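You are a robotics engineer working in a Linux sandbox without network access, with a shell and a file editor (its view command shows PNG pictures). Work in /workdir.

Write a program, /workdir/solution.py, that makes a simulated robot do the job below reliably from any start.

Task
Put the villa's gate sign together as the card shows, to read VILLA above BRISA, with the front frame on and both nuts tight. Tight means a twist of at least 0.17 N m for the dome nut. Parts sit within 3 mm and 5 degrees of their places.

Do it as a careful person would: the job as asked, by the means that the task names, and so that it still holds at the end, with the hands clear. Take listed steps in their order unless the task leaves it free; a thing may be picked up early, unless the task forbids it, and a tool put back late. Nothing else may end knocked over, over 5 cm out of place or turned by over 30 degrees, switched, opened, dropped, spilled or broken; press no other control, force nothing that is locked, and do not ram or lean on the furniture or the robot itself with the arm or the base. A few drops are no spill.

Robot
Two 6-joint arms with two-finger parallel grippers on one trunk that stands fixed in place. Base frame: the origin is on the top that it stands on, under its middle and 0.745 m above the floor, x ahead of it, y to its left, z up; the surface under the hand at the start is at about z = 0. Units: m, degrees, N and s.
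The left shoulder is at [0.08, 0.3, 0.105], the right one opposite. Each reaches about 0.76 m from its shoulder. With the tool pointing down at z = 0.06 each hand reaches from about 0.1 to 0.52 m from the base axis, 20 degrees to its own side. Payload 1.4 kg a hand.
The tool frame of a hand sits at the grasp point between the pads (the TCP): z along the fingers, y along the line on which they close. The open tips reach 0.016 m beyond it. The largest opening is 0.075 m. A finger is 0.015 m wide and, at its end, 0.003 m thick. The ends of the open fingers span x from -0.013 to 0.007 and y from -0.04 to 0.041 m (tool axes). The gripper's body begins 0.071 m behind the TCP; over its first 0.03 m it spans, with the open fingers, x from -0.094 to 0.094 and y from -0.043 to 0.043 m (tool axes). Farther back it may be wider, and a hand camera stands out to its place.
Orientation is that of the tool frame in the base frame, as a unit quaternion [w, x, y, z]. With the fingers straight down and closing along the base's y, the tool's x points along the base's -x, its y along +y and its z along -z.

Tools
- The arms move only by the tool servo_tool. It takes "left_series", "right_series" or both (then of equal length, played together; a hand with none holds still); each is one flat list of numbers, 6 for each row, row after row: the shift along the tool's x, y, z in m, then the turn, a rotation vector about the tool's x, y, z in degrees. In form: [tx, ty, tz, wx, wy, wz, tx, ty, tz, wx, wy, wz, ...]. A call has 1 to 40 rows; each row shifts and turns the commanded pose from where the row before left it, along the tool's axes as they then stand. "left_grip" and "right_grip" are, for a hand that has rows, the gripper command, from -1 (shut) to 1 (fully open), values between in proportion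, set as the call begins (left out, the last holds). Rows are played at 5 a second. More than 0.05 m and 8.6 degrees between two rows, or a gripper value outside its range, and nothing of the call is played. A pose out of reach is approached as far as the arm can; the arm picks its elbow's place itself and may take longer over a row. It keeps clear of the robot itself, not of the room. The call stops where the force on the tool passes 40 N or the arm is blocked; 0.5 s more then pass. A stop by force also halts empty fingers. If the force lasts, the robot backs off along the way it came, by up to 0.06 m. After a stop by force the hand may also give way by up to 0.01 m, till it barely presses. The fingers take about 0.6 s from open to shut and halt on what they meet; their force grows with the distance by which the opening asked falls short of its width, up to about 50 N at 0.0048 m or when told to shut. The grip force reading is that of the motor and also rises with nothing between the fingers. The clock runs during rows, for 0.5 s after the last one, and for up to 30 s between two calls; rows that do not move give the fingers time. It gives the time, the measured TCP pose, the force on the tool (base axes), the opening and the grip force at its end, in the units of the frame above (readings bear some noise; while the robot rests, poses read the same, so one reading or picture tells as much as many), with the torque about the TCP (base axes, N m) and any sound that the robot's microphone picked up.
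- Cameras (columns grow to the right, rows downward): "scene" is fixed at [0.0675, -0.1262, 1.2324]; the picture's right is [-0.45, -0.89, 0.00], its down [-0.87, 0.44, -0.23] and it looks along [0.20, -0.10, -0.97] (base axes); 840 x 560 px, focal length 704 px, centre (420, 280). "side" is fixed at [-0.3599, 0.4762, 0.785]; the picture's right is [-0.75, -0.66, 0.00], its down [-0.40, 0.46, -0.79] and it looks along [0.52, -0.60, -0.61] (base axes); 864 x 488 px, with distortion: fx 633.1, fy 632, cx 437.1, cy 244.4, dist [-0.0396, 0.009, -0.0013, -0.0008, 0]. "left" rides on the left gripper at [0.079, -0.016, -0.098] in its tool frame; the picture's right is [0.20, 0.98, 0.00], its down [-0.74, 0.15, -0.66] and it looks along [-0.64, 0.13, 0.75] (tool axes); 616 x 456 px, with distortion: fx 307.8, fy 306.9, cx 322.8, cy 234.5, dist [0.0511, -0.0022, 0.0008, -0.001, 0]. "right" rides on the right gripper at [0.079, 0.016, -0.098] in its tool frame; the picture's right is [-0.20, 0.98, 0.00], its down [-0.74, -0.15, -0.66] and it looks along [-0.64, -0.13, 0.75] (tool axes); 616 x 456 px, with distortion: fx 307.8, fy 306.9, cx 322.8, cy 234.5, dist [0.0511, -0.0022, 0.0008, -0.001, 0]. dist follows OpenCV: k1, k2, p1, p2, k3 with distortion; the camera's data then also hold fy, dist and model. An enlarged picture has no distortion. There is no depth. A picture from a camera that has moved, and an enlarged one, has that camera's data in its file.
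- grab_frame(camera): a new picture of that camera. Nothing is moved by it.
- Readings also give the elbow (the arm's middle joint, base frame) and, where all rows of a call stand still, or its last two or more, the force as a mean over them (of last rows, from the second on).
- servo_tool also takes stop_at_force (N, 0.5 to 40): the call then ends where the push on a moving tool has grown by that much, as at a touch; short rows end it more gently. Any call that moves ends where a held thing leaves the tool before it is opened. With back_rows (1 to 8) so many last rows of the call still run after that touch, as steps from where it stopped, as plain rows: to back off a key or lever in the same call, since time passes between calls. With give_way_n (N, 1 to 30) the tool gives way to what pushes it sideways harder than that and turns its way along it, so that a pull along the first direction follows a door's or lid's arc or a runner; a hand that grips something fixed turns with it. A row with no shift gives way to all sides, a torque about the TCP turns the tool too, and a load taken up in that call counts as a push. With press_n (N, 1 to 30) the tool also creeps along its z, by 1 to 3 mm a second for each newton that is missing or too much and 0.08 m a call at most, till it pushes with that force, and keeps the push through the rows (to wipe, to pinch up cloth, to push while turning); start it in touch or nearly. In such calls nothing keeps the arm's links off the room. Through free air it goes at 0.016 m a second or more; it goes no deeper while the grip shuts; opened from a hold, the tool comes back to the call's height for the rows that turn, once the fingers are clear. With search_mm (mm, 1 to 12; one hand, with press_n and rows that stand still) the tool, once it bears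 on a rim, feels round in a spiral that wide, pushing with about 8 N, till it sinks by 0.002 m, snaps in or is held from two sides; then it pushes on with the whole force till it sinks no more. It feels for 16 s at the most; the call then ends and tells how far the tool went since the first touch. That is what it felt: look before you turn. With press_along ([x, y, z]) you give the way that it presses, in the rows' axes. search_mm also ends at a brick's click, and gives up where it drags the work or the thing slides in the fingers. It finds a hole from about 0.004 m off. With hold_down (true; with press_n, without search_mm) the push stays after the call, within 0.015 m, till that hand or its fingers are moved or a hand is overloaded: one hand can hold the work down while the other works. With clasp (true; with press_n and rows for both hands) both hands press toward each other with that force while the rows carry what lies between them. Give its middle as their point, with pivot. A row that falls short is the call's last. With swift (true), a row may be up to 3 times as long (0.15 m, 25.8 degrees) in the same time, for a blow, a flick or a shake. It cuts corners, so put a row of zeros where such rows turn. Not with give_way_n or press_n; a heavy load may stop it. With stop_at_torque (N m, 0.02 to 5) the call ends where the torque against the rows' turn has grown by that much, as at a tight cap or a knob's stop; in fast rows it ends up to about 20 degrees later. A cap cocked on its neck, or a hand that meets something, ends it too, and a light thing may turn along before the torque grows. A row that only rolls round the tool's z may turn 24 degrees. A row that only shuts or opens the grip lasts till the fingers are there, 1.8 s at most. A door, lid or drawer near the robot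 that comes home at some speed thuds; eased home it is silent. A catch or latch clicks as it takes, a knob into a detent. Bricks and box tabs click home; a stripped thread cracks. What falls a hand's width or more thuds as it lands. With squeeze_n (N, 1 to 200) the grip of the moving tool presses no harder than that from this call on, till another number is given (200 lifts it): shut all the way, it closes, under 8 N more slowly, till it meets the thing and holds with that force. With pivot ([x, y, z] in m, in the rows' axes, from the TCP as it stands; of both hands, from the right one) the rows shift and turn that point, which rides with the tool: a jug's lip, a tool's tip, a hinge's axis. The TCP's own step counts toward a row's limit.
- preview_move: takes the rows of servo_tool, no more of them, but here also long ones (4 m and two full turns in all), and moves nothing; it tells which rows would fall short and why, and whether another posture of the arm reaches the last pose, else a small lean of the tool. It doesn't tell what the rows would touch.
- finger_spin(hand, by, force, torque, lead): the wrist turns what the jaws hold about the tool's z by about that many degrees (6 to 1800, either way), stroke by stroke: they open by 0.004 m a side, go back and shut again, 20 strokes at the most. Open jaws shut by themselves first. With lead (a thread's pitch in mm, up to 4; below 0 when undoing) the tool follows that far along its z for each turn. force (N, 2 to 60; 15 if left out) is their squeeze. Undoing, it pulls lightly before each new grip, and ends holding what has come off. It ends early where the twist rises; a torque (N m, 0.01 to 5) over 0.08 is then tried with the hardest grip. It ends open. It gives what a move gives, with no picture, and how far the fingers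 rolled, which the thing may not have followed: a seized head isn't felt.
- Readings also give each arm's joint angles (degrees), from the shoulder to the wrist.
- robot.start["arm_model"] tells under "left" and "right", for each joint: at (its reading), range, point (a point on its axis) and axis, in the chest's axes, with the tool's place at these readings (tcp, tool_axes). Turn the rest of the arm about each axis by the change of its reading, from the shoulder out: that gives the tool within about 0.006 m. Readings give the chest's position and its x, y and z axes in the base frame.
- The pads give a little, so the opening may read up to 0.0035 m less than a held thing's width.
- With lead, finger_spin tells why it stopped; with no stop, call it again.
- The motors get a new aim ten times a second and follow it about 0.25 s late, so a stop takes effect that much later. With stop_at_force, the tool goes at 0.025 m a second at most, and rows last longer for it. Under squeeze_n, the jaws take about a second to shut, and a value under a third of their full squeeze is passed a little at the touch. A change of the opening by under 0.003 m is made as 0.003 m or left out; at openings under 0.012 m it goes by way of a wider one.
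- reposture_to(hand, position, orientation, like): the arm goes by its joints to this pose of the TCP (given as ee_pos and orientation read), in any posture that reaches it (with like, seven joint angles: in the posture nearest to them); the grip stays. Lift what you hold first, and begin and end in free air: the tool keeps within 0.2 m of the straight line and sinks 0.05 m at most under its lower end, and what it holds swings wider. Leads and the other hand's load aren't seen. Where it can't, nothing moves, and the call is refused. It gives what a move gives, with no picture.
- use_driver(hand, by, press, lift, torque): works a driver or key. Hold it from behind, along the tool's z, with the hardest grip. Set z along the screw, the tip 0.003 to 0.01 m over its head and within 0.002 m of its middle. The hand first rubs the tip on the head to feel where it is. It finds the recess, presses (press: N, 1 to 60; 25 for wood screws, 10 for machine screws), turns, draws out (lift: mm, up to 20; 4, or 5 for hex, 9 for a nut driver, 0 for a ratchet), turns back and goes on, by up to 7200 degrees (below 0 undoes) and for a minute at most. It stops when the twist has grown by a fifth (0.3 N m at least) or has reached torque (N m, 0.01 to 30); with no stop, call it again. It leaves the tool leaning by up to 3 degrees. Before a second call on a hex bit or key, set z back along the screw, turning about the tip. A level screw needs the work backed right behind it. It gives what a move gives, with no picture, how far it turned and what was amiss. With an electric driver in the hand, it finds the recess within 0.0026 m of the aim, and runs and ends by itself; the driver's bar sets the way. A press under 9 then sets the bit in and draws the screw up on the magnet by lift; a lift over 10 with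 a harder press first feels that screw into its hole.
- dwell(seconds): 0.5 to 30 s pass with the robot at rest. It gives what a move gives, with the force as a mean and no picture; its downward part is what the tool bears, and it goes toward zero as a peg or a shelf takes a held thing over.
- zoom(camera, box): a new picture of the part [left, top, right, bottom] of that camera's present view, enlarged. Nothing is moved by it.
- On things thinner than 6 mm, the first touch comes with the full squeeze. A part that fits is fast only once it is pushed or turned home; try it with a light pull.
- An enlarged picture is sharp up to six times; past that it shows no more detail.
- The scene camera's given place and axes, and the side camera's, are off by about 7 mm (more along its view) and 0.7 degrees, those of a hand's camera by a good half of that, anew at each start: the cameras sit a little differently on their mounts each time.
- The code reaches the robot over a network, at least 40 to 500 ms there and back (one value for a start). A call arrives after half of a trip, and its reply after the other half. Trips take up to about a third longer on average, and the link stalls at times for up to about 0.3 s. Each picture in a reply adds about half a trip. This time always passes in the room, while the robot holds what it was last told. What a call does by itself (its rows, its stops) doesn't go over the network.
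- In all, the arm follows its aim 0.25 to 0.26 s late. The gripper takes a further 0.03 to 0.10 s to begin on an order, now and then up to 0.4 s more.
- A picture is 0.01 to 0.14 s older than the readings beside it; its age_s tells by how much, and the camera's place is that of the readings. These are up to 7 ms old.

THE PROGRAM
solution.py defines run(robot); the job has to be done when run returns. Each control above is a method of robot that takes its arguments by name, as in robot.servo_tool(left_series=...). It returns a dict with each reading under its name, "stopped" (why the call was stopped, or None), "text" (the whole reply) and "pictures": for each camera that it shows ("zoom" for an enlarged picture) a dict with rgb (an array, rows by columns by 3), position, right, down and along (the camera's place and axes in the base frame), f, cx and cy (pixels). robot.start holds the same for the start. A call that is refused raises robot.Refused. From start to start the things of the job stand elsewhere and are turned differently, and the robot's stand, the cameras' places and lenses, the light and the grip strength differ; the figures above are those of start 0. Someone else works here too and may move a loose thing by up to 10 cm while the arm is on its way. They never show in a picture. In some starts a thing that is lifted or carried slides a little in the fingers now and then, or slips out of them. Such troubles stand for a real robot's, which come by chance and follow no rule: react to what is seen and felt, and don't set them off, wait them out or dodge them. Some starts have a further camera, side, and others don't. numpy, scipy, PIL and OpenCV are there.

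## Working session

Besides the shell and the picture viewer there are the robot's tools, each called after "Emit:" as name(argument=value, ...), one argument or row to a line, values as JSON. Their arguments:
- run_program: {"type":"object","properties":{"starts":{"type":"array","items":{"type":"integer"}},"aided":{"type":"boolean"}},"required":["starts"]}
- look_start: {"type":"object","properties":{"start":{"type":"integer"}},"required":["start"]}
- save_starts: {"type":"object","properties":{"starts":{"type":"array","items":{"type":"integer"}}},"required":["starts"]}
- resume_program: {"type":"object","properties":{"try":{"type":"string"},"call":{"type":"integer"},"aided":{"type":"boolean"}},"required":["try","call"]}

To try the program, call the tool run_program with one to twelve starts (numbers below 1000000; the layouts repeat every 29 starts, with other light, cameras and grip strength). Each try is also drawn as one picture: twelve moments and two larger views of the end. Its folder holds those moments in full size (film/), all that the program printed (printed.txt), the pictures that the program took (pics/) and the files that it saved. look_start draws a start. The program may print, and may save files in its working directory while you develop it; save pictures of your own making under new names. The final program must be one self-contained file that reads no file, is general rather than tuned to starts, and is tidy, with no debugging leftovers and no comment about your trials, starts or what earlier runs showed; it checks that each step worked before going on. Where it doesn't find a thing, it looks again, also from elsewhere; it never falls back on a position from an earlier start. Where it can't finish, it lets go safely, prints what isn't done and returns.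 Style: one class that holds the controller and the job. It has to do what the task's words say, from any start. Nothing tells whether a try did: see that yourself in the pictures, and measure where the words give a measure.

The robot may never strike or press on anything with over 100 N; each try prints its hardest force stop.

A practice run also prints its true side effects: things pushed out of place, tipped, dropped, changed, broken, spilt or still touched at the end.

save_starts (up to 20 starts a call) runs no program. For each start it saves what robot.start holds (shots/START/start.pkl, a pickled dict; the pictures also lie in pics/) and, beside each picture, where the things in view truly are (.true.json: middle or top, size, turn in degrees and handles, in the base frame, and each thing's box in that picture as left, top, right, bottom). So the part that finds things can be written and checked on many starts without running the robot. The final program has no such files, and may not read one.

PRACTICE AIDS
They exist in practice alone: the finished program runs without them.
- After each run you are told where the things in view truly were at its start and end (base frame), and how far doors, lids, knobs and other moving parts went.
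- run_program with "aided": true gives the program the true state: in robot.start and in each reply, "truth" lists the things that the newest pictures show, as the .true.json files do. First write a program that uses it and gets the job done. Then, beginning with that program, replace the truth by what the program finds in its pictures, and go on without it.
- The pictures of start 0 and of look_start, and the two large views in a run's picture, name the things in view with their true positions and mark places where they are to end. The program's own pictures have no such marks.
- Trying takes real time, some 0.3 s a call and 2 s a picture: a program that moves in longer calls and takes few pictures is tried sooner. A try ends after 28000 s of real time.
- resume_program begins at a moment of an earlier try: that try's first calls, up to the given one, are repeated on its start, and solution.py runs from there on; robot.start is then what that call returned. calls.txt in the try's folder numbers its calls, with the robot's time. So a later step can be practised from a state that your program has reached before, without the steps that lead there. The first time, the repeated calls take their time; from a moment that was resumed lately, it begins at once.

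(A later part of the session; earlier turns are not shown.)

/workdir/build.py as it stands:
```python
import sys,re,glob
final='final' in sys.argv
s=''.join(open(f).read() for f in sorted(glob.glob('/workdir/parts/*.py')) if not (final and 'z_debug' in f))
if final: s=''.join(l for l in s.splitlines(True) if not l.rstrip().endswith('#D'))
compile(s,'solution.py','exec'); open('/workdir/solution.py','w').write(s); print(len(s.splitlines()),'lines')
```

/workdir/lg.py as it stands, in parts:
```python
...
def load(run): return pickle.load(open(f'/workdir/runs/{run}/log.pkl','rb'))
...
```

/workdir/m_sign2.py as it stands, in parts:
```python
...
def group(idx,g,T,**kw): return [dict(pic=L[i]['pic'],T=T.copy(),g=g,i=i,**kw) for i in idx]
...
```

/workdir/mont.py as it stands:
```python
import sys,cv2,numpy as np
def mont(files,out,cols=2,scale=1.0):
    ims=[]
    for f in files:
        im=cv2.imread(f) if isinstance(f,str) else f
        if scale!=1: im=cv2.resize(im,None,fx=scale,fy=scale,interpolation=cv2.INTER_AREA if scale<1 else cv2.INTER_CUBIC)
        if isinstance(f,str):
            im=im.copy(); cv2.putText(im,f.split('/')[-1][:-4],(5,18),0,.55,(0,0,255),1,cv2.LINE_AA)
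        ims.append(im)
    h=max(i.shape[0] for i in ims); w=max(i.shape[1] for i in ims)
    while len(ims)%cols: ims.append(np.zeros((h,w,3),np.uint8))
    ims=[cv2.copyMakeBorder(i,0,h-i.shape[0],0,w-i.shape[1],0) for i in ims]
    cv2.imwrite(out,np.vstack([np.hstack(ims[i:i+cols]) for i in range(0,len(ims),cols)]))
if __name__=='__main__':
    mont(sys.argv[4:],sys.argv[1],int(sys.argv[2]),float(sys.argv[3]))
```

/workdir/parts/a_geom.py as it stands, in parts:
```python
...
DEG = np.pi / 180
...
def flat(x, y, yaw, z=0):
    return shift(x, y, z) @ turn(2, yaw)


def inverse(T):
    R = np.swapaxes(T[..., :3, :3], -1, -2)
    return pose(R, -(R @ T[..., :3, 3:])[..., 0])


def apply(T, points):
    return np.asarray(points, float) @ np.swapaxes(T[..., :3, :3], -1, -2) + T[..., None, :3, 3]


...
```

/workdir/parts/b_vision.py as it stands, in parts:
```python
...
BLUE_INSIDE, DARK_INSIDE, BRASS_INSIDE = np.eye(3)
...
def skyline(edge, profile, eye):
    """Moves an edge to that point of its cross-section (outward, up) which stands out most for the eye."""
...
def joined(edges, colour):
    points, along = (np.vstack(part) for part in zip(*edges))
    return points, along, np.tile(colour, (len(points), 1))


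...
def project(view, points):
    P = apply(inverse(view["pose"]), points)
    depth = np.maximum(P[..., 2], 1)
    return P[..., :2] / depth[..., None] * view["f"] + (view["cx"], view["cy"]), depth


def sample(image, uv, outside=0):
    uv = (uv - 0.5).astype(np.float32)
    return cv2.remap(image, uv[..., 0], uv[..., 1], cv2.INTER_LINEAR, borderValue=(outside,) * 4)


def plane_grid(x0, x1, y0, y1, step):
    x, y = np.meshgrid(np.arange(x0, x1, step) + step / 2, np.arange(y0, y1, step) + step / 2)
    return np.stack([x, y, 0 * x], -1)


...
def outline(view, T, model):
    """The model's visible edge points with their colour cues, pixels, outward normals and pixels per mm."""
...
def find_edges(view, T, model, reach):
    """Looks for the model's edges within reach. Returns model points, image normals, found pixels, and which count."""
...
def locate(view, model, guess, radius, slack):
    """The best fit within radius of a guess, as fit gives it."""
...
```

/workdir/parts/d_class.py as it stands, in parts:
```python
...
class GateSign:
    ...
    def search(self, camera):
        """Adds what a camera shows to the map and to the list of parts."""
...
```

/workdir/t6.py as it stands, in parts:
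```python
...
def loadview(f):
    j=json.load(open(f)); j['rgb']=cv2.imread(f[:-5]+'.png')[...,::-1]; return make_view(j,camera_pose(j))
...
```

Emit:
resume_program(
  try="025_start5",
  call=174,
)

```text
start 5: the program ran to its end; ended at 234 s after 3 calls; force stops 0; side effects: sign tile is still touched; picture: runs/028_start5/film.png
truly, at the start (base frame, m): letter tile middle [0.279, -0.27, 0.005], turned -21.0 degrees; letter tile middle [0.336, 0.254, 0.005], turned 39.0 degrees; letter tile middle [0.191, -0.119, 0.005], turned -79.0 degrees; letter tile middle [0.171, -0.022, 0.005], turned -65.0 degrees; letter tile middle [0.533, -0.054, 0.005], turned -157.0 degrees; letter tile middle [0.192, 0.443, 0.005], turned 46.0 degrees; letter tile middle [0.049, -0.13, 0.005], turned -22.0 degrees; letter tile middle [0.22, -0.362, 0.005], turned 22.0 degrees; letter tile middle [0.527, 0.399, 0.005], turned 101.0 degrees; letter tile middle [0.531, 0.15, 0.005], turned 25.0 degrees; front frame middle [0.462, -0.269, 0.017], turned -80.0 degrees; dome nut middle [0.469, 0.118, 0.009], turned 0.0 degrees; dome nut middle [0.436, 0.3, 0.009], turned -45.0 degrees; frame rest middle [0.462, -0.269, 0.007], turned -80.0 degrees; clay flower pot middle [0.405, -0.47, 0.038], turned -90.0 degrees; clay flower pot middle [0.435, 0.55, 0.043], turned -90.0 degrees
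truly, at the end (base frame, m): letter tile middle [0.279, -0.27, 0.005], turned -21.0 degrees; letter tile middle [0.336, 0.254, 0.005], turned 39.0 degrees; letter tile middle [0.351, 0.04, 0.018], turned -91.0 degrees; letter tile middle [0.354, 0.019, 0.008], turned -89.0 degrees; letter tile middle [0.533, -0.054, 0.005], turned -157.0 degrees; letter tile middle [0.286, 0.111, 0.009], turned -90.0 degrees; letter tile middle [0.049, -0.13, 0.005], turned -22.0 degrees; letter tile middle [0.22, -0.362, 0.005], turned 22.0 degrees; letter tile middle [0.527, 0.399, 0.005], turned 101.0 degrees; letter tile middle [0.354, -0.011, 0.009], turned -89.0 degrees; front frame middle [0.462, -0.269, 0.017], turned -80.0 degrees; dome nut middle [0.469, 0.118, 0.009], turned 0.0 degrees; dome nut middle [0.436, 0.3, 0.009], turned -45.0 degrees; sign back middle [0.335, 0.05, 0.013], turned -90.0 degrees; frame rest middle [0.462, -0.269, 0.007], turned -80.0 degrees; sign card middle [0.714, 0.114, 0.133], turned -90.0 degrees
clock: 233.0
left_ee_pos: [0.3498, 0.0411, 0.0329]
left_orientation: [0.038, 0.716, 0.696, -0.039]
left_force: [0.8, -0.2, 6.9]
left_wrist_torque: [-0.11, 0.21, 0.0]
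left_grip_width: 0.0569
left_finger_force: 52.1
left_joint angles: [44.5, 30.5, 0.0, 86.0, 59.2, 85.4, -46.9]
left_elbow: [0.1701, 0.1919, 0.332]
right_ee_pos: [-0.
```

```bash
cd /workdir && python3 mont.py view/a.png 3 1 runs/025_start5/n0121.jpg runs/025_start5/n0123.jpg runs/025_start5/n0129.jpg runs/028_start5/z_left.png runs/028_start5/z_scene.png runs/028_start5/z_side.png; cat t6.py | head -30
```

```text
import json,glob,numpy as np,cv2
import solution as S
from solution import *
np.set_printoptions(precision=2,suppress=True,linewidth=200)
def loadview(f):
    j=json.load(open(f)); j['rgb']=cv2.imread(f[:-5]+'.png')[...,::-1]; return make_view(j,camera_pose(j))
if __name__=='__main__':
  sign0=flat(320,-250,-90*DEG)
  V=[]
  for f in sorted(glob.glob('runs/008_start0/pics/*_zoom.json')):
    j=json.load(open(f))
    if 'position' not in j or j['position'][2]>.5 or j['f']>330: continue
    v=loadview(f); tool=None
    if np.hypot(*(v['pose'][:2,3]-sign0[:2,3]))>200: continue
    T,sh,n=locate(v,sign_edges,sign0,25,(25,25,25,5,5,5))
    if n>70: V.append((f,v,T,n))
  print(len(V))
  V=V[::2]
  for t,w in ((2.5,7),(3,7.4),(3.5,7.8),(4,8.2),(4.5,8.7),(5,9)):
    S.PLATE_TOP=t; S.WALL_TOP=w; E=[]; Z=[]
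    for f,v,T,n in V:
        T,sh,n=fit([v],sign_edges,T,(5,5,5,3,3,3),[1,.6,.6])
        pts,nn,tg,good=find_edges(v,T,sign_edges,.6); uv,d=project(v,apply(T,pts)); e=((tg-uv)*nn).sum(1)*d/v['f']; E+=list(np.abs(e[good]))
        for slot in ((1,0),(1,4)):
            U,sh,n=locate(v,tile_edges,T@GateSign.slot_pose(slot),3,(3,3,3,.5,.5,2))
            if sh>.8 and n>70: Z.append((inverse(T)@U)[:3,3]-GateSign.slot_pose(slot)[:3,3])
    print(t,np.median(E),np.mean(np.minimum(E,.4)),len(Z),np.mean(Z,0),np.std(Z,0))
```

View /workdir/view/a.png

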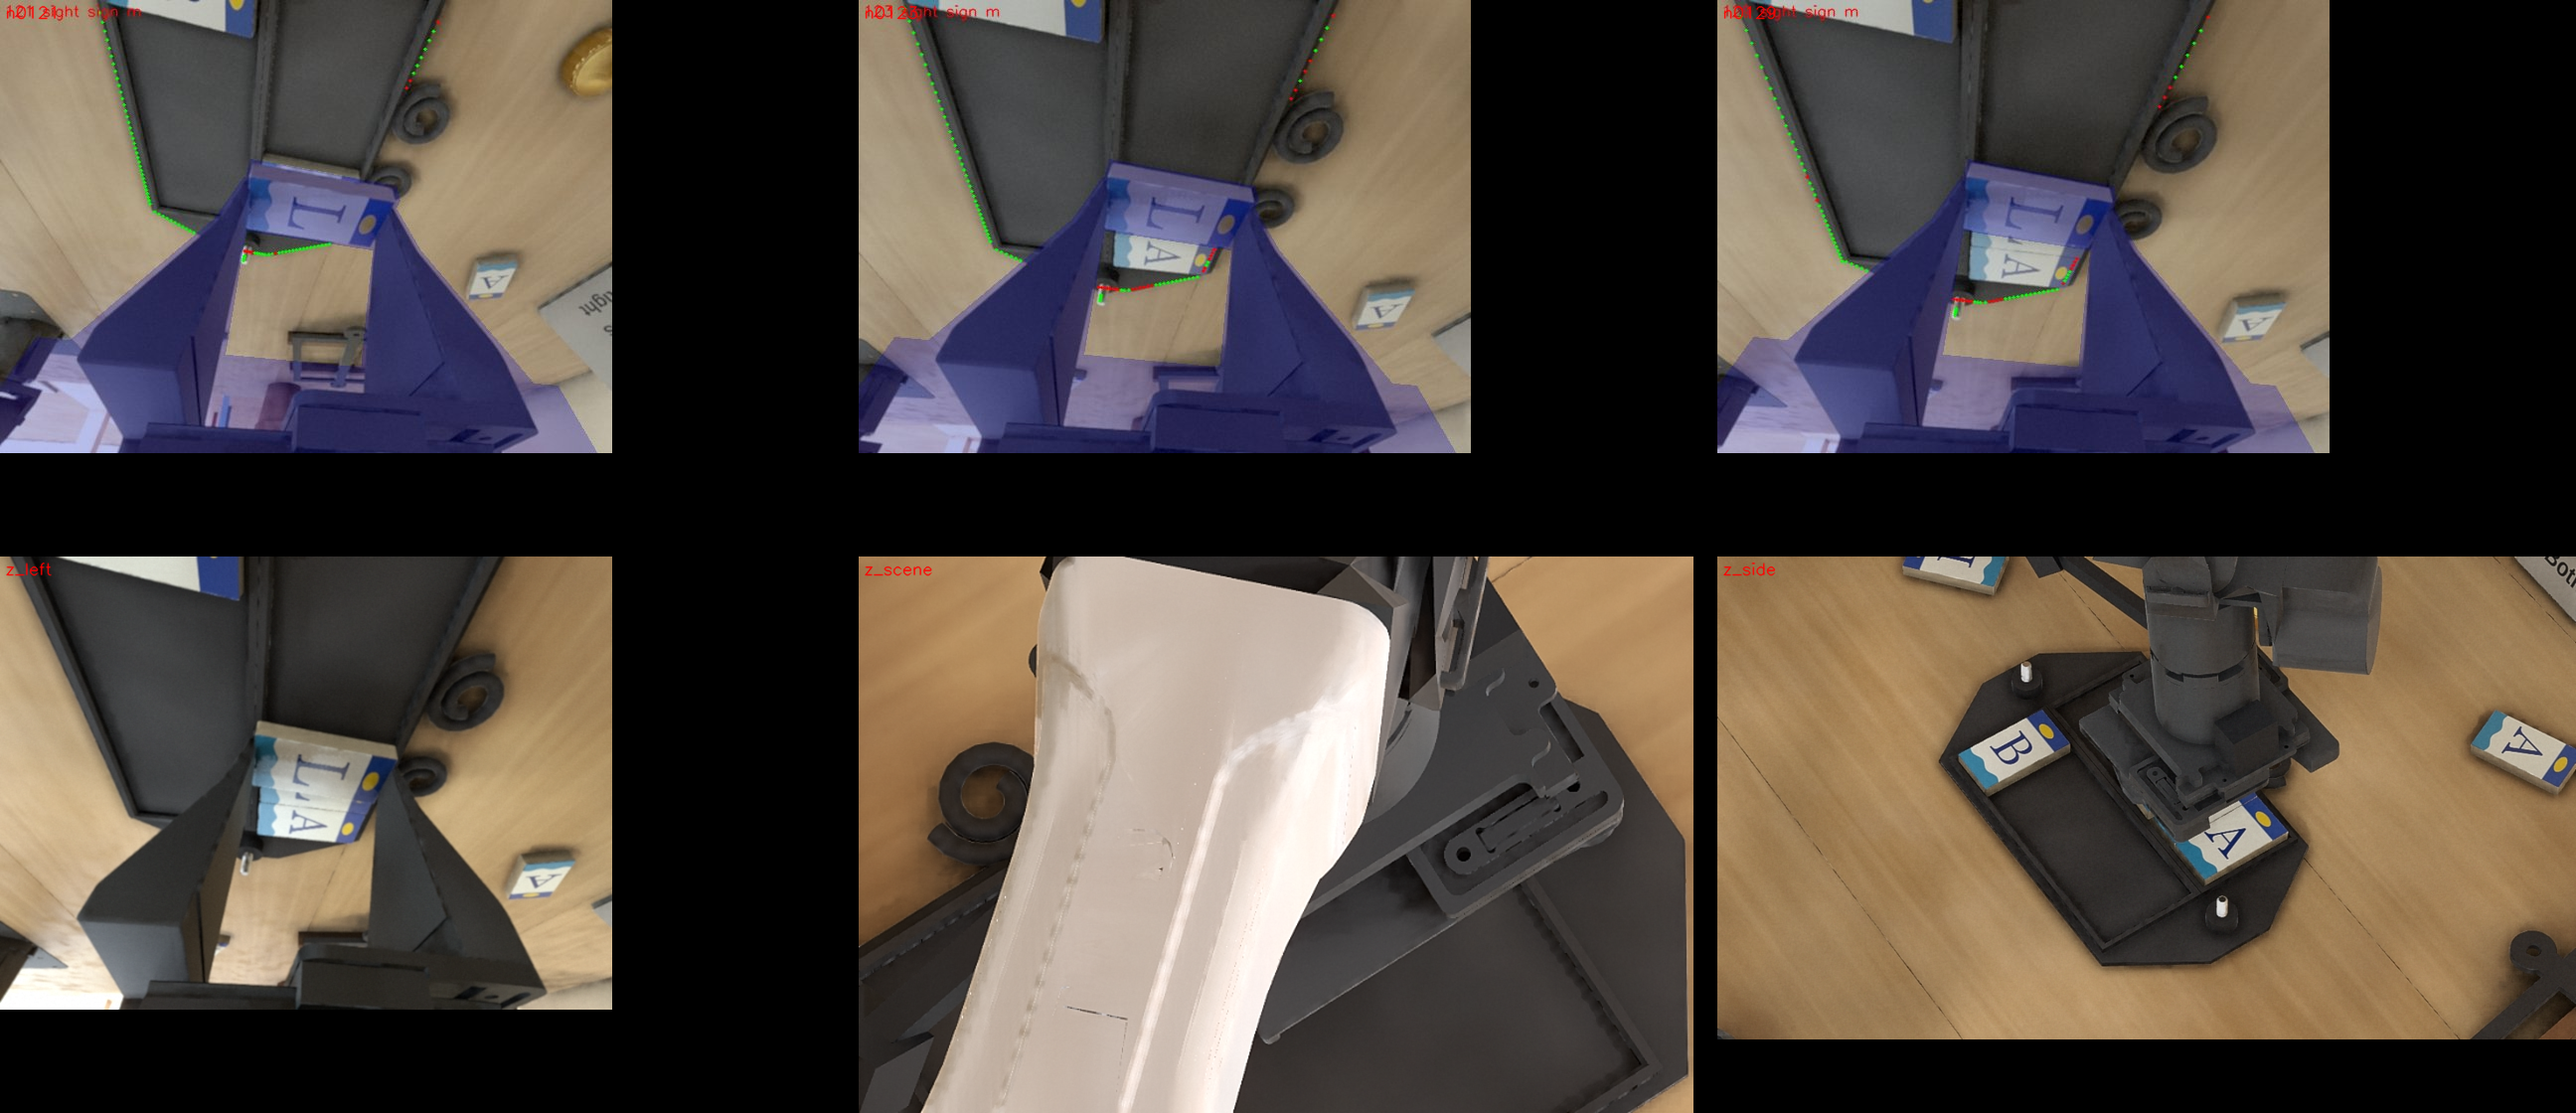

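```bash
cd /workdir && python3 build.py >/dev/null; cat > m_scroll.py <<'E'
from t6 import *
import pickle
V=[]
for run,sign0 in (('025_start5',flat(321,50,-90*DEG)),('025_start4',None),('020_start1',None),('020_start2',None)):
  if sign0 is None:
    st=sorted(glob.glob(f'runs/{run}/state*.pkl'))[0]; sign0=pickle.load(open(st,'rb'))['sign']['pose']
  n0=0
  for f in sorted(glob.glob(f'runs/{run}/pics/*_zoom.json'))[:150]:
    j=json.load(open(f))
    if 'position' not in j or j['position'][2]>.5 or j['f']>420: continue
    v=loadview(f)
    if np.hypot(*(v['pose'][:2,3]-sign0[:2,3]))>220: continue
    T,sh,n=locate(v,sign_edges,sign0,25,(25,25,25,3,3,3))
    pts=outline(v,T,sign_edges)[0]
    uv=project(v,apply(T,[(-25,85,3),(25,85,3)]))[0]
    if n>95 and (uv>30).all() and (uv<np.array(v['image'].shape[1::-1])-30).all(): V.append((f,T,n)); n0+=1
  print(run,n0)
pickle.dump(V,open('scv.pkl','wb'))
ims=[]
for f,T,n in sorted(V,key=lambda a:-a[2])[:12]:
    v=loadview(f); g=plane_grid(-50,50,60,110,.2)+(0,0,3)
    im=sample(v['image'],project(v,apply(T,g))[0])[::-1,:,::-1].astype(np.uint8).copy()
    eye=apply(inverse(T),v['pose'][None,:3,3])[0]; cv2.putText(im,f'{eye.round()} {n}',(4,14),0,.45,(0,0,255),1)
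    ims.append(im)
from mont import mont; mont(ims,'view/a.png',3)
E
python3 m_scroll.py
```

```text
025_start5 11
025_start4 11
020_start1 8
020_start2 1
```

View /workdir/view/a.png

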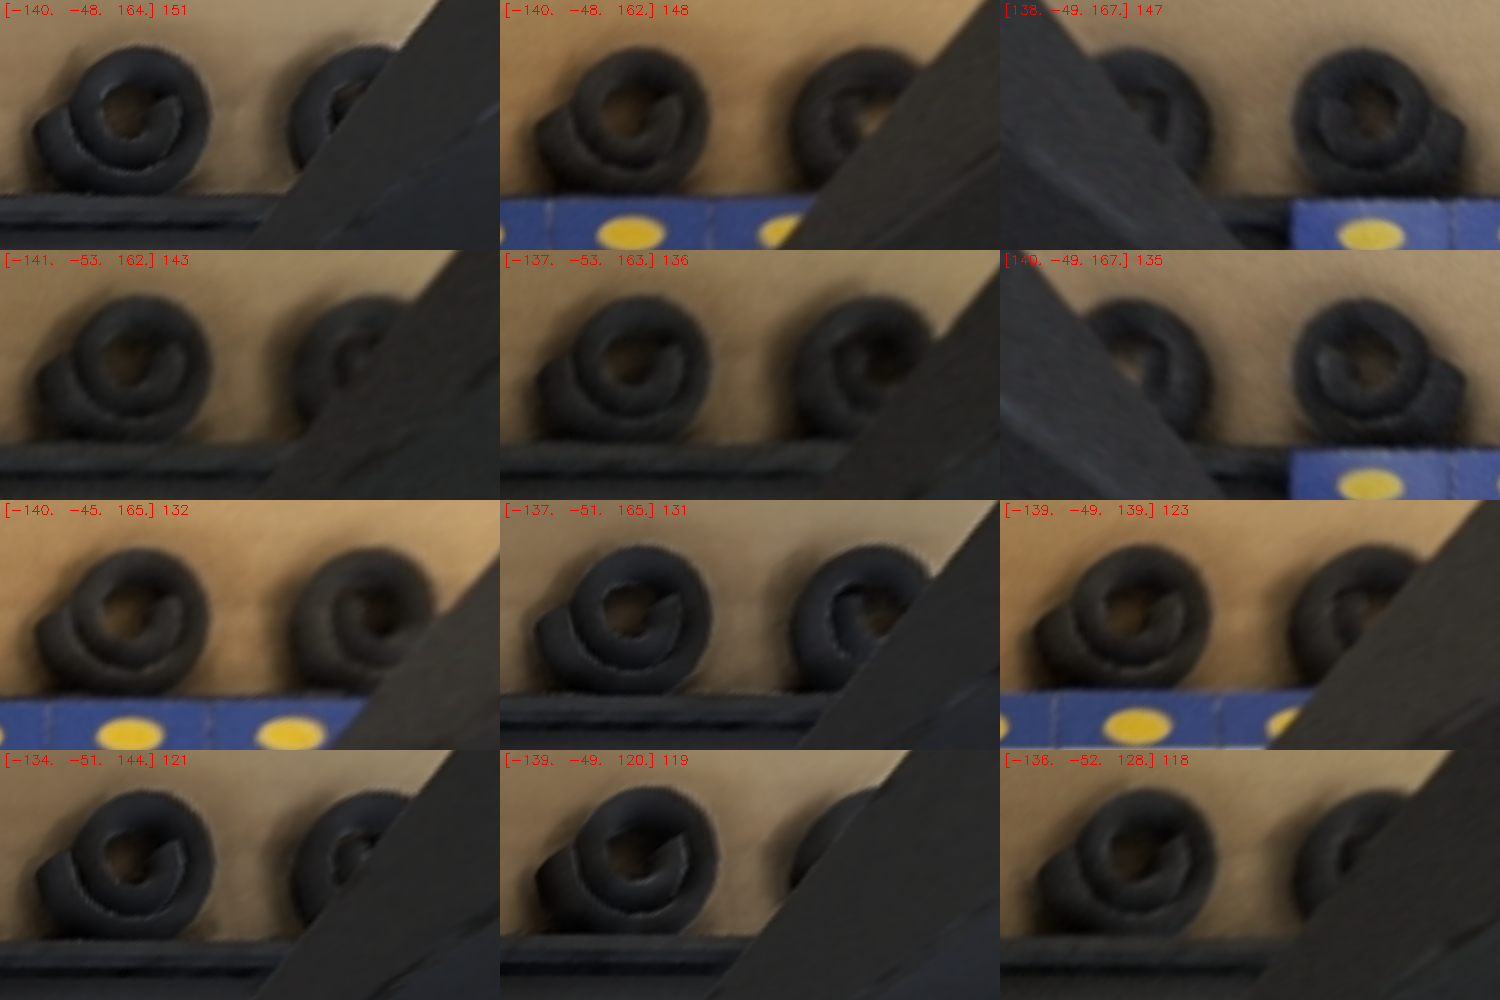

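```bash
cd /workdir && cat > m_scroll2.py <<'E'
from t6 import *
import pickle
from scipy.optimize import least_squares
V=pickle.load(open('scv.pkl','rb'))
# more views: frame hovering
for run in ('025_start5','025_start4','020_start1','020_start2'):
  st=sorted(glob.glob(f'runs/{run}/state*.pkl'))[-1]; sign0=pickle.load(open(st,'rb'))['sign']['mapped']
  for f in sorted(glob.glob(f'runs/{run}/pics/*_zoom.json'))[150:]:
    j=json.load(open(f))
    if 'position' not in j or j['position'][2]>.5 or j['f']>420: continue
    v=loadview(f)
    if np.hypot(*(v['pose'][:2,3]-sign0[:2,3]))>220: continue
    T,sh,n=locate(v,sign_edges,sign0,25,(25,25,25,3,3,3))
    if n>110: V.append((f,T,n))
V=[(loadview(f),T) for f,T,n in V]; print(len(V))
def model(p):
    cx,cy,r0,k,rho,h=p
    def m(eye):
        E=[]
        a=np.r_[np.linspace(192,222,5),np.linspace(325,505,22)]*DEG
        for s in (1,-1):
            r=r0-k*(a-np.pi)/(2*np.pi); P=np.c_[cx+r*np.cos(a),cy+r*np.sin(a),0*a]
            t=np.c_[-r*np.sin(a)-k/(2*np.pi)*np.cos(a),r*np.cos(a)-k/(2*np.pi)*np.sin(a),0*a]; t/=np.linalg.norm(t,axis=1)[:,None]
            b=np.linspace(-80,80,17)*DEG
            E.append(skyline((P*(s,1,1),t*(1,s,1)),np.c_[rho*np.cos(b),h+rho*np.sin(b)],eye))
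        return joined(E,DARK_INSIDE)
    return m
p=np.array([-24.5,86,15,5,3,3.])
for reach in (3,2,1,1):
    obs=[]
    for v,T in V:
        eye=apply(inverse(T),v['pose'][None,:3,3])[0]; allp=model(p)(eye)[0]
        pts,nn,tg,good=find_edges(v,T,model(p),reach)
        if not len(pts): continue
        idx=np.array([np.abs(allp-q).sum(1).argmin() for q in pts])
        inn=sample(v['cues'],(tg-2*nn)[:,None])[:,0,1]; out=sample(v['cues'],(tg+2*nn)[:,None])[:,0,1]
        good&=out-inn>15
        obs.append((v,T,eye,idx[good],nn[good],tg[good]))
    def res(p):
        R=[]
        for v,T,eye,idx,nn,tg in obs:
            if len(idx): uv,d=project(v,apply(T,model(p)(eye)[0][idx])); R.append(((tg-uv)*nn).sum(1)*d/v['f'])
        return np.concatenate(R)
    r=least_squares(res,p,loss='cauchy',f_scale=.3); p=r.x; print(p,len(r.fun),np.median(np.abs(r.fun)))
I=np.concatenate([o[3] for o in obs]); print(np.array([np.median(r.fun[I==i]) if (I==i).any() else 9 for i in range(54)]).reshape(2,-1))
print(np.array([o[2] for o in obs]).round()[::3].T)
E
python3 m_scroll2.py
```

```text
55
[-24.07  86.03  15.38   6.45   3.19   2.77] 1459 0.1397014294245275
[-24.06  86.05  15.36   6.51   3.24   2.74] 1599 0.1332797870352095
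[-24.05  86.06  15.38   6.52   3.22   2.74] 1593 0.1335191402666405
[-24.05  86.05  15.37   6.52   3.23   2.74] 1597 0.13611496387900315
[[ 0.    0.05  0.03  0.07  0.05  0.09  0.13  0.03  0.04  0.02 -0.03  0.04 -0.02  0.03 -0.01  0.04  0.02  0.09  0.06 -0.01  0.01 -0.    0.01  0.02  0.03 -0.01 -0.03]
 [-0.02  0.11  0.1  -0.32 -0.31 -0.   -0.03 -0.04  0.02 -0.06 -0.07 -0.08 -0.15 -0.11 -0.05  0.02 -0.01 -0.01  0.01  0.03 -0.02 -0.02  0.04 -0.02  0.01 -0.04 -0.03]]
[[-137. -136. -113. -108. -134. -139.  140. -109. -140. -141.   71. -138. -137.  191.  140.  137.  135.  135.  135.]
 [ -53.  -52.   16.   20.  -51.  -49.  -49.   14.  -45.  -48.  -28.   14.   14.  -56.   19.   18.   19.  -48.  -46.]
 [ 163.  128.  168.  116.  144.  120.  167.  131.  165.  117.  192.  127.  129.  117.  124.  174.  125.  146.  168.]]
```

```bash
cd /workdir && cat > an5.py <<'E'
import sys,glob,re,numpy as np
np.set_printoptions(precision=2,suppress=True,linewidth=200)
out={}
for pat in sys.argv[1:]:
  for d in sorted(glob.glob('/workdir/runs/'+pat)):
    L=[l.rstrip() for l in open(d+'/trace.txt')]; first=False; moves=0
    for i,l in enumerate(L):
        if 'routes' in l: first=True
        m=re.search(r'sight (\w+) moved \[(.*)\] ([\d.]+) (\d+)',l)
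        if m:
            v=np.array(m.group(2).split(),float)
            if float(m.group(3))>.45: out.setdefault((m.group(1),first),[]).append(np.r_[v,float(m.group(3)),int(m.group(4))])
            first=False
for k,v in sorted(out.items()):
    v=np.array(v); print(k,len(v)); print('  rms',np.sqrt((v**2).mean(0))[:6],' med',np.median(np.abs(v),0)); print('  p95',np.percentile(np.abs(v),95,0)[:6],' max',np.abs(v).max(0)[:6], 'min',v[:,6:].min(0))
E
python3 an5.py '025*' '020*'
```

```text
('frame', False) 17
  rms [0.84 0.5  0.38 0.14 0.1  0.12]  med [  0.66   0.27   0.24   0.06   0.09   0.08   0.76 158.  ]
  p95 [1.56 0.9  0.7  0.28 0.15 0.22]  max [2.04 1.61 0.93 0.43 0.21 0.27] min [  0.52 108.  ]
('frame', True) 9
  rms [4.06 4.91 3.93 1.61 0.32 0.38]  med [  2.35   2.67   0.76   0.17   0.13   0.26   0.69 154.  ]
  p95 [7.42 9.51 7.82 3.15 0.55 0.64]  max [ 8.41 12.53 10.32  4.67  0.64  0.72] min [  0.51 104.  ]
('nut', False) 30
  rms [0.34 0.4  0.21 0.   0.   0.  ]  med [ 0.16  0.19  0.15  0.    0.    0.    0.69 46.5 ]
  p95 [0.64 0.96 0.38 0.   0.   0.  ]  max [0.67 1.19 0.46 0.   0.   0.  ] min [ 0.54 37.  ]
('nut', True) 16
  rms [1.57 1.28 0.23 0.   0.   0.  ]  med [ 0.79  0.93  0.07  0.    0.    0.    0.77 52.5 ]
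  p95 [2.69 2.7  0.43 0.   0.   0.  ]  max [4.2  2.77 0.8  0.   0.   0.  ] min [ 0.56 38.  ]
('sign', False) 585
  rms [0.72 0.43 0.44 0.17 0.17 0.12]  med [ 0.22  0.2   0.19  0.07  0.07  0.06  0.86 93.  ]
  p95 [1.59 0.95 0.98 0.35 0.35 0.26]  max [4.96 2.44 2.47 1.24 1.16 0.71] min [ 0.58 31.  ]
('sign', True) 83
  rms [6.45 2.79 4.38 0.8  1.28 0.79]  med [ 1.18  0.67  0.44  0.27  0.23  0.18  0.9  91.  ]
  p95 [18.49  6.57 13.24  2.18  2.75  2.15]  max [20.38 14.17 17.92  2.26  6.82  3.34] min [ 0.68 35.  ]
('tile', False) 218
  rms [0.51 0.77 0.38 0.12 0.11 0.29]  med [ 0.26  0.26  0.15  0.07  0.07  0.08  0.91 89.  ]
  p95 [1.   1.06 0.65 0.22 0.23 0.25]  max [2.31 5.65 2.73 0.43 0.33 2.22] min [ 0.81 63.  ]
('tile', True) 118
  rms [6.25 6.22 9.17 0.74 3.93 0.56]  med [ 1.94  1.97  0.6   0.32  0.33  0.16  0.95 93.  ]
  p95 [16.28 17.79 25.67  1.71  2.71  1.22]  max [25.32 27.46 27.97  2.74 41.42  2.81] min [ 0.54 53.  ]
```

```bash
cd /workdir && for d in runs/025* runs/020*; do echo $d; grep -v " lag " $d/trace.txt | grep -A2 " routes " | grep -A1 " hold " | grep "sight sign" | sed 's/.*moved//' | awk '{printf "%s;", $0} END {print ""}' | tr -s ' ' | cut -c1-700; done
```

```text
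runs/025_start3
 [ 0.78 0.23 0.04 -0.09 -0.29 0.4 ] 0.89 120; [ 0.02 -0.34 0.42 0.06 0.45 0.11] 0.89 76; [ 0.02 0.28 0.26 -0.02 -0.09 0.22] 0.86 70; [-0.71 0.07 0.14 -0.01 0.21 -0.03] 0.84 106; [-0.62 0.03 0.29 0.12 0.22 -0. ] 0.81 127; [0.61 0.13 0.32 0.32 0.18 0.1 ] 1.00 41; [ 1.53 -0.41 0.03 1.04 0.19 -0.04] 0.90 44; [ 0.14 -0.47 0.17 0.11 -0.5 -0.04] 0.87 75; [-0.66 -0.54 0.48 -0.18 0.23 -0.05] 0.94 66; [-1.35 -0.84 0.28 0.02 -0.03 0.23] 0.98 48; [-0.73 0.01 0.28 -0.2 -0.02 -0.07] 0.93 201; [ 1.23 -0.98 0.75 -0.43 -0.48 -0. ] 0.90 192; [ 0.9 -0.28 -0.5 -0.28 -0.25 0.09] 0.88 163; [-0.78 0.51 -0.44 -0.11 0.18 -0.18] 0.88 120;
runs/025_start4
 [ 0.43 -0.06 0.59 0.16 0.21 -0.01] 0.86 126; [-0.12 0.08 0.05 0.27 0.19 0.03] 0.88 86; [ 1.1 1.17 0.74 0.1 0.41 -0.32] 1.00 42; [ 0.15 1.17 0.01 0.04 -0.22 -0.01] 0.92 57; [-0.9 -1.08 0.22 0.21 0.4 0.17] 0.97 84; [-0.8 -0.87 0.29 0.06 -0.19 0.07] 0.96 81; [-2.41 -1.02 -0.04 0.45 -0. 0.41] 0.87 124; [ 0.37 0.63 -0.25 0.28 0.03 0.29] 0.92 80; [ 0.44 0.4 -0.52 0.14 0.04 0.23] 0.93 100; [-3.13 -2.42 1.26 -0.44 0.28 -0.01] 0.98 47; [-2.14 -0.79 0.52 0.3 0.24 -0.12] 0.87 199; [ 0.92 0.26 0.96 -0.18 -0.92 0.08] 0.85 101; [ 1.86 -0.32 -0.47 -0.28 -0.35 0.1 ] 0.82 157;
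runs/025_start5
 [ 1.05 1.06 -0.25 0.24 0.2 0.08] 0.85 128; [ 1.94 0.96 0.24 0.17 -0.2 0.07] 1.00 47; [ 5.46 -2.79 -3.44 2.22 0.3 -0.22] 0.90 65; [ 9.39 -0.37 -2.64 1.15 2.45 -1.45] 0.90 77; [10.12 -1.13 -1.82 1.51 1.94 -1.31] 0.89 70; [-0.82 0.74 0.03 0.22 0.33 -0.17] 0.89 99; [-4.27 0.79 0.22 0.43 0.18 -0.04] 0.92 79; [-0.43 1.21 -0.18 0.15 0.32 -0.13] 0.85 128; [-3.32 0.64 0.21 0.45 0.19 0.08] 0.91 81; [-1.1 0.8 0.44 0.17 -0.24 -0.12] 0.94 66; [-2.82 0.44 0.46 0.27 0.1 -0.02] 0.77 112; [-1.71 0.55 0.56 0.35 0.27 -0.08] 0.93 216; [ 2.85 1.19 0.57 -0.25 -0.02 0.21] 0.80 94; [-1.84 1.09 -0.03 0.19 0.15 -0.16] 0.79 237;
runs/020_start1
 [-0.16 -2.12 1.07 -0.26 -0.05 -0.5 ] 1.00 43; [-0.49 -4.15 1.58 -0.44 0.01 0.77] 1.00 43; [-0.32 -0.62 0.11 0.01 -0. 0.29] 0.88 64; [-0.75 0.51 0.37 0.34 0.17 0.18] 0.84 72; [ 0.72 -1.4 -1.37 0.75 0.46 -0.44] 0.87 39; [-0.58 -0.49 0.05 -0.32 0.06 -0.44] 0.98 60; [-0.42 0.05 0.31 -0.26 -0.04 -0.27] 0.94 85; [-1.02 0.08 -0.33 0.06 0.06 0.21] 0.85 126; [-1.27 0.1 0.58 -0.57 -0.09 -0.12] 0.84 91; [-0.14 0.41 -0.43 -0.08 -0.22 -0.15] 0.92 140; [ 0.61 -0.54 0.15 -0.06 -0.03 -0.11] 0.97 223; [ 1.14 0.72 0.46 -0.51 0.14 0.16] 0.83 109; [ 0.05 0.42 -1.23 -0.94 0.1 -0.84] 0.81 239;
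runs/020_start2
 [-2.25 0.02 1.32 -0.28 -0.01 0.18] 1.00 39; [ -6.06 20.56 -10.21 0.11 5.72 4.97] 0.42 24; [ 1.71 0.47 1.07 -0.22 0.01 -0.2 ] 0.86 97; [-2.69 -0.48 0.15 0.14 0.32 0.01] 0.93 83; [-1.85 -0.36 -0.06 0.33 0.21 -0.09] 0.87 91; [-1.28 -0.71 -0.33 -0.38 0.41 -0.14] 0.92 35; [-1.18 -0.08 0.02 0.19 0.37 -0.25] 0.91 64; [-1.81 1.6 1.3 -0.02 0.72 -0.26] 0.92 67; [-1.04 0.58 -0.36 0.08 -0.17 -0.15] 0.90 122; [-0.49 0.01 -0.18 0.06 -0.28 -0.21] 0.88 90; [-0.85 0.36 -0.08 0.07 -0.27 -0.14] 0.90 131; [-1.56 0.71 0.33 0.22 -0.16 -0.16] 0.91 199; [ 2.76 -0.67 2.08 -0.31 -1.66 -0.33] 0.91 121; [-1.06 0.66 0.08 -0.16 -0.13 0.45] 0.88 190;
runs/020_start3

runs/020_start4
 [18.92 -6.68 12.39 1.92 2.77 -0.95] 0.88 120; [19.56 -5.55 13.34 1.95 2.51 -1. ] 0.90 127; [17.23 -2.97 17.09 2.06 2.18 -1.05] 1.00 58; [18.03 -4.97 13.6 2.19 2.33 -0.69] 0.94 73; [20.38 -5.04 17.92 1.89 2.54 -1.39] 0.95 81; [19.21 -3.68 16.63 2.21 1.96 -0.94] 0.90 72; [18.54 -9.37 5.43 0.66 2.47 -0.38] 0.99 88;
```

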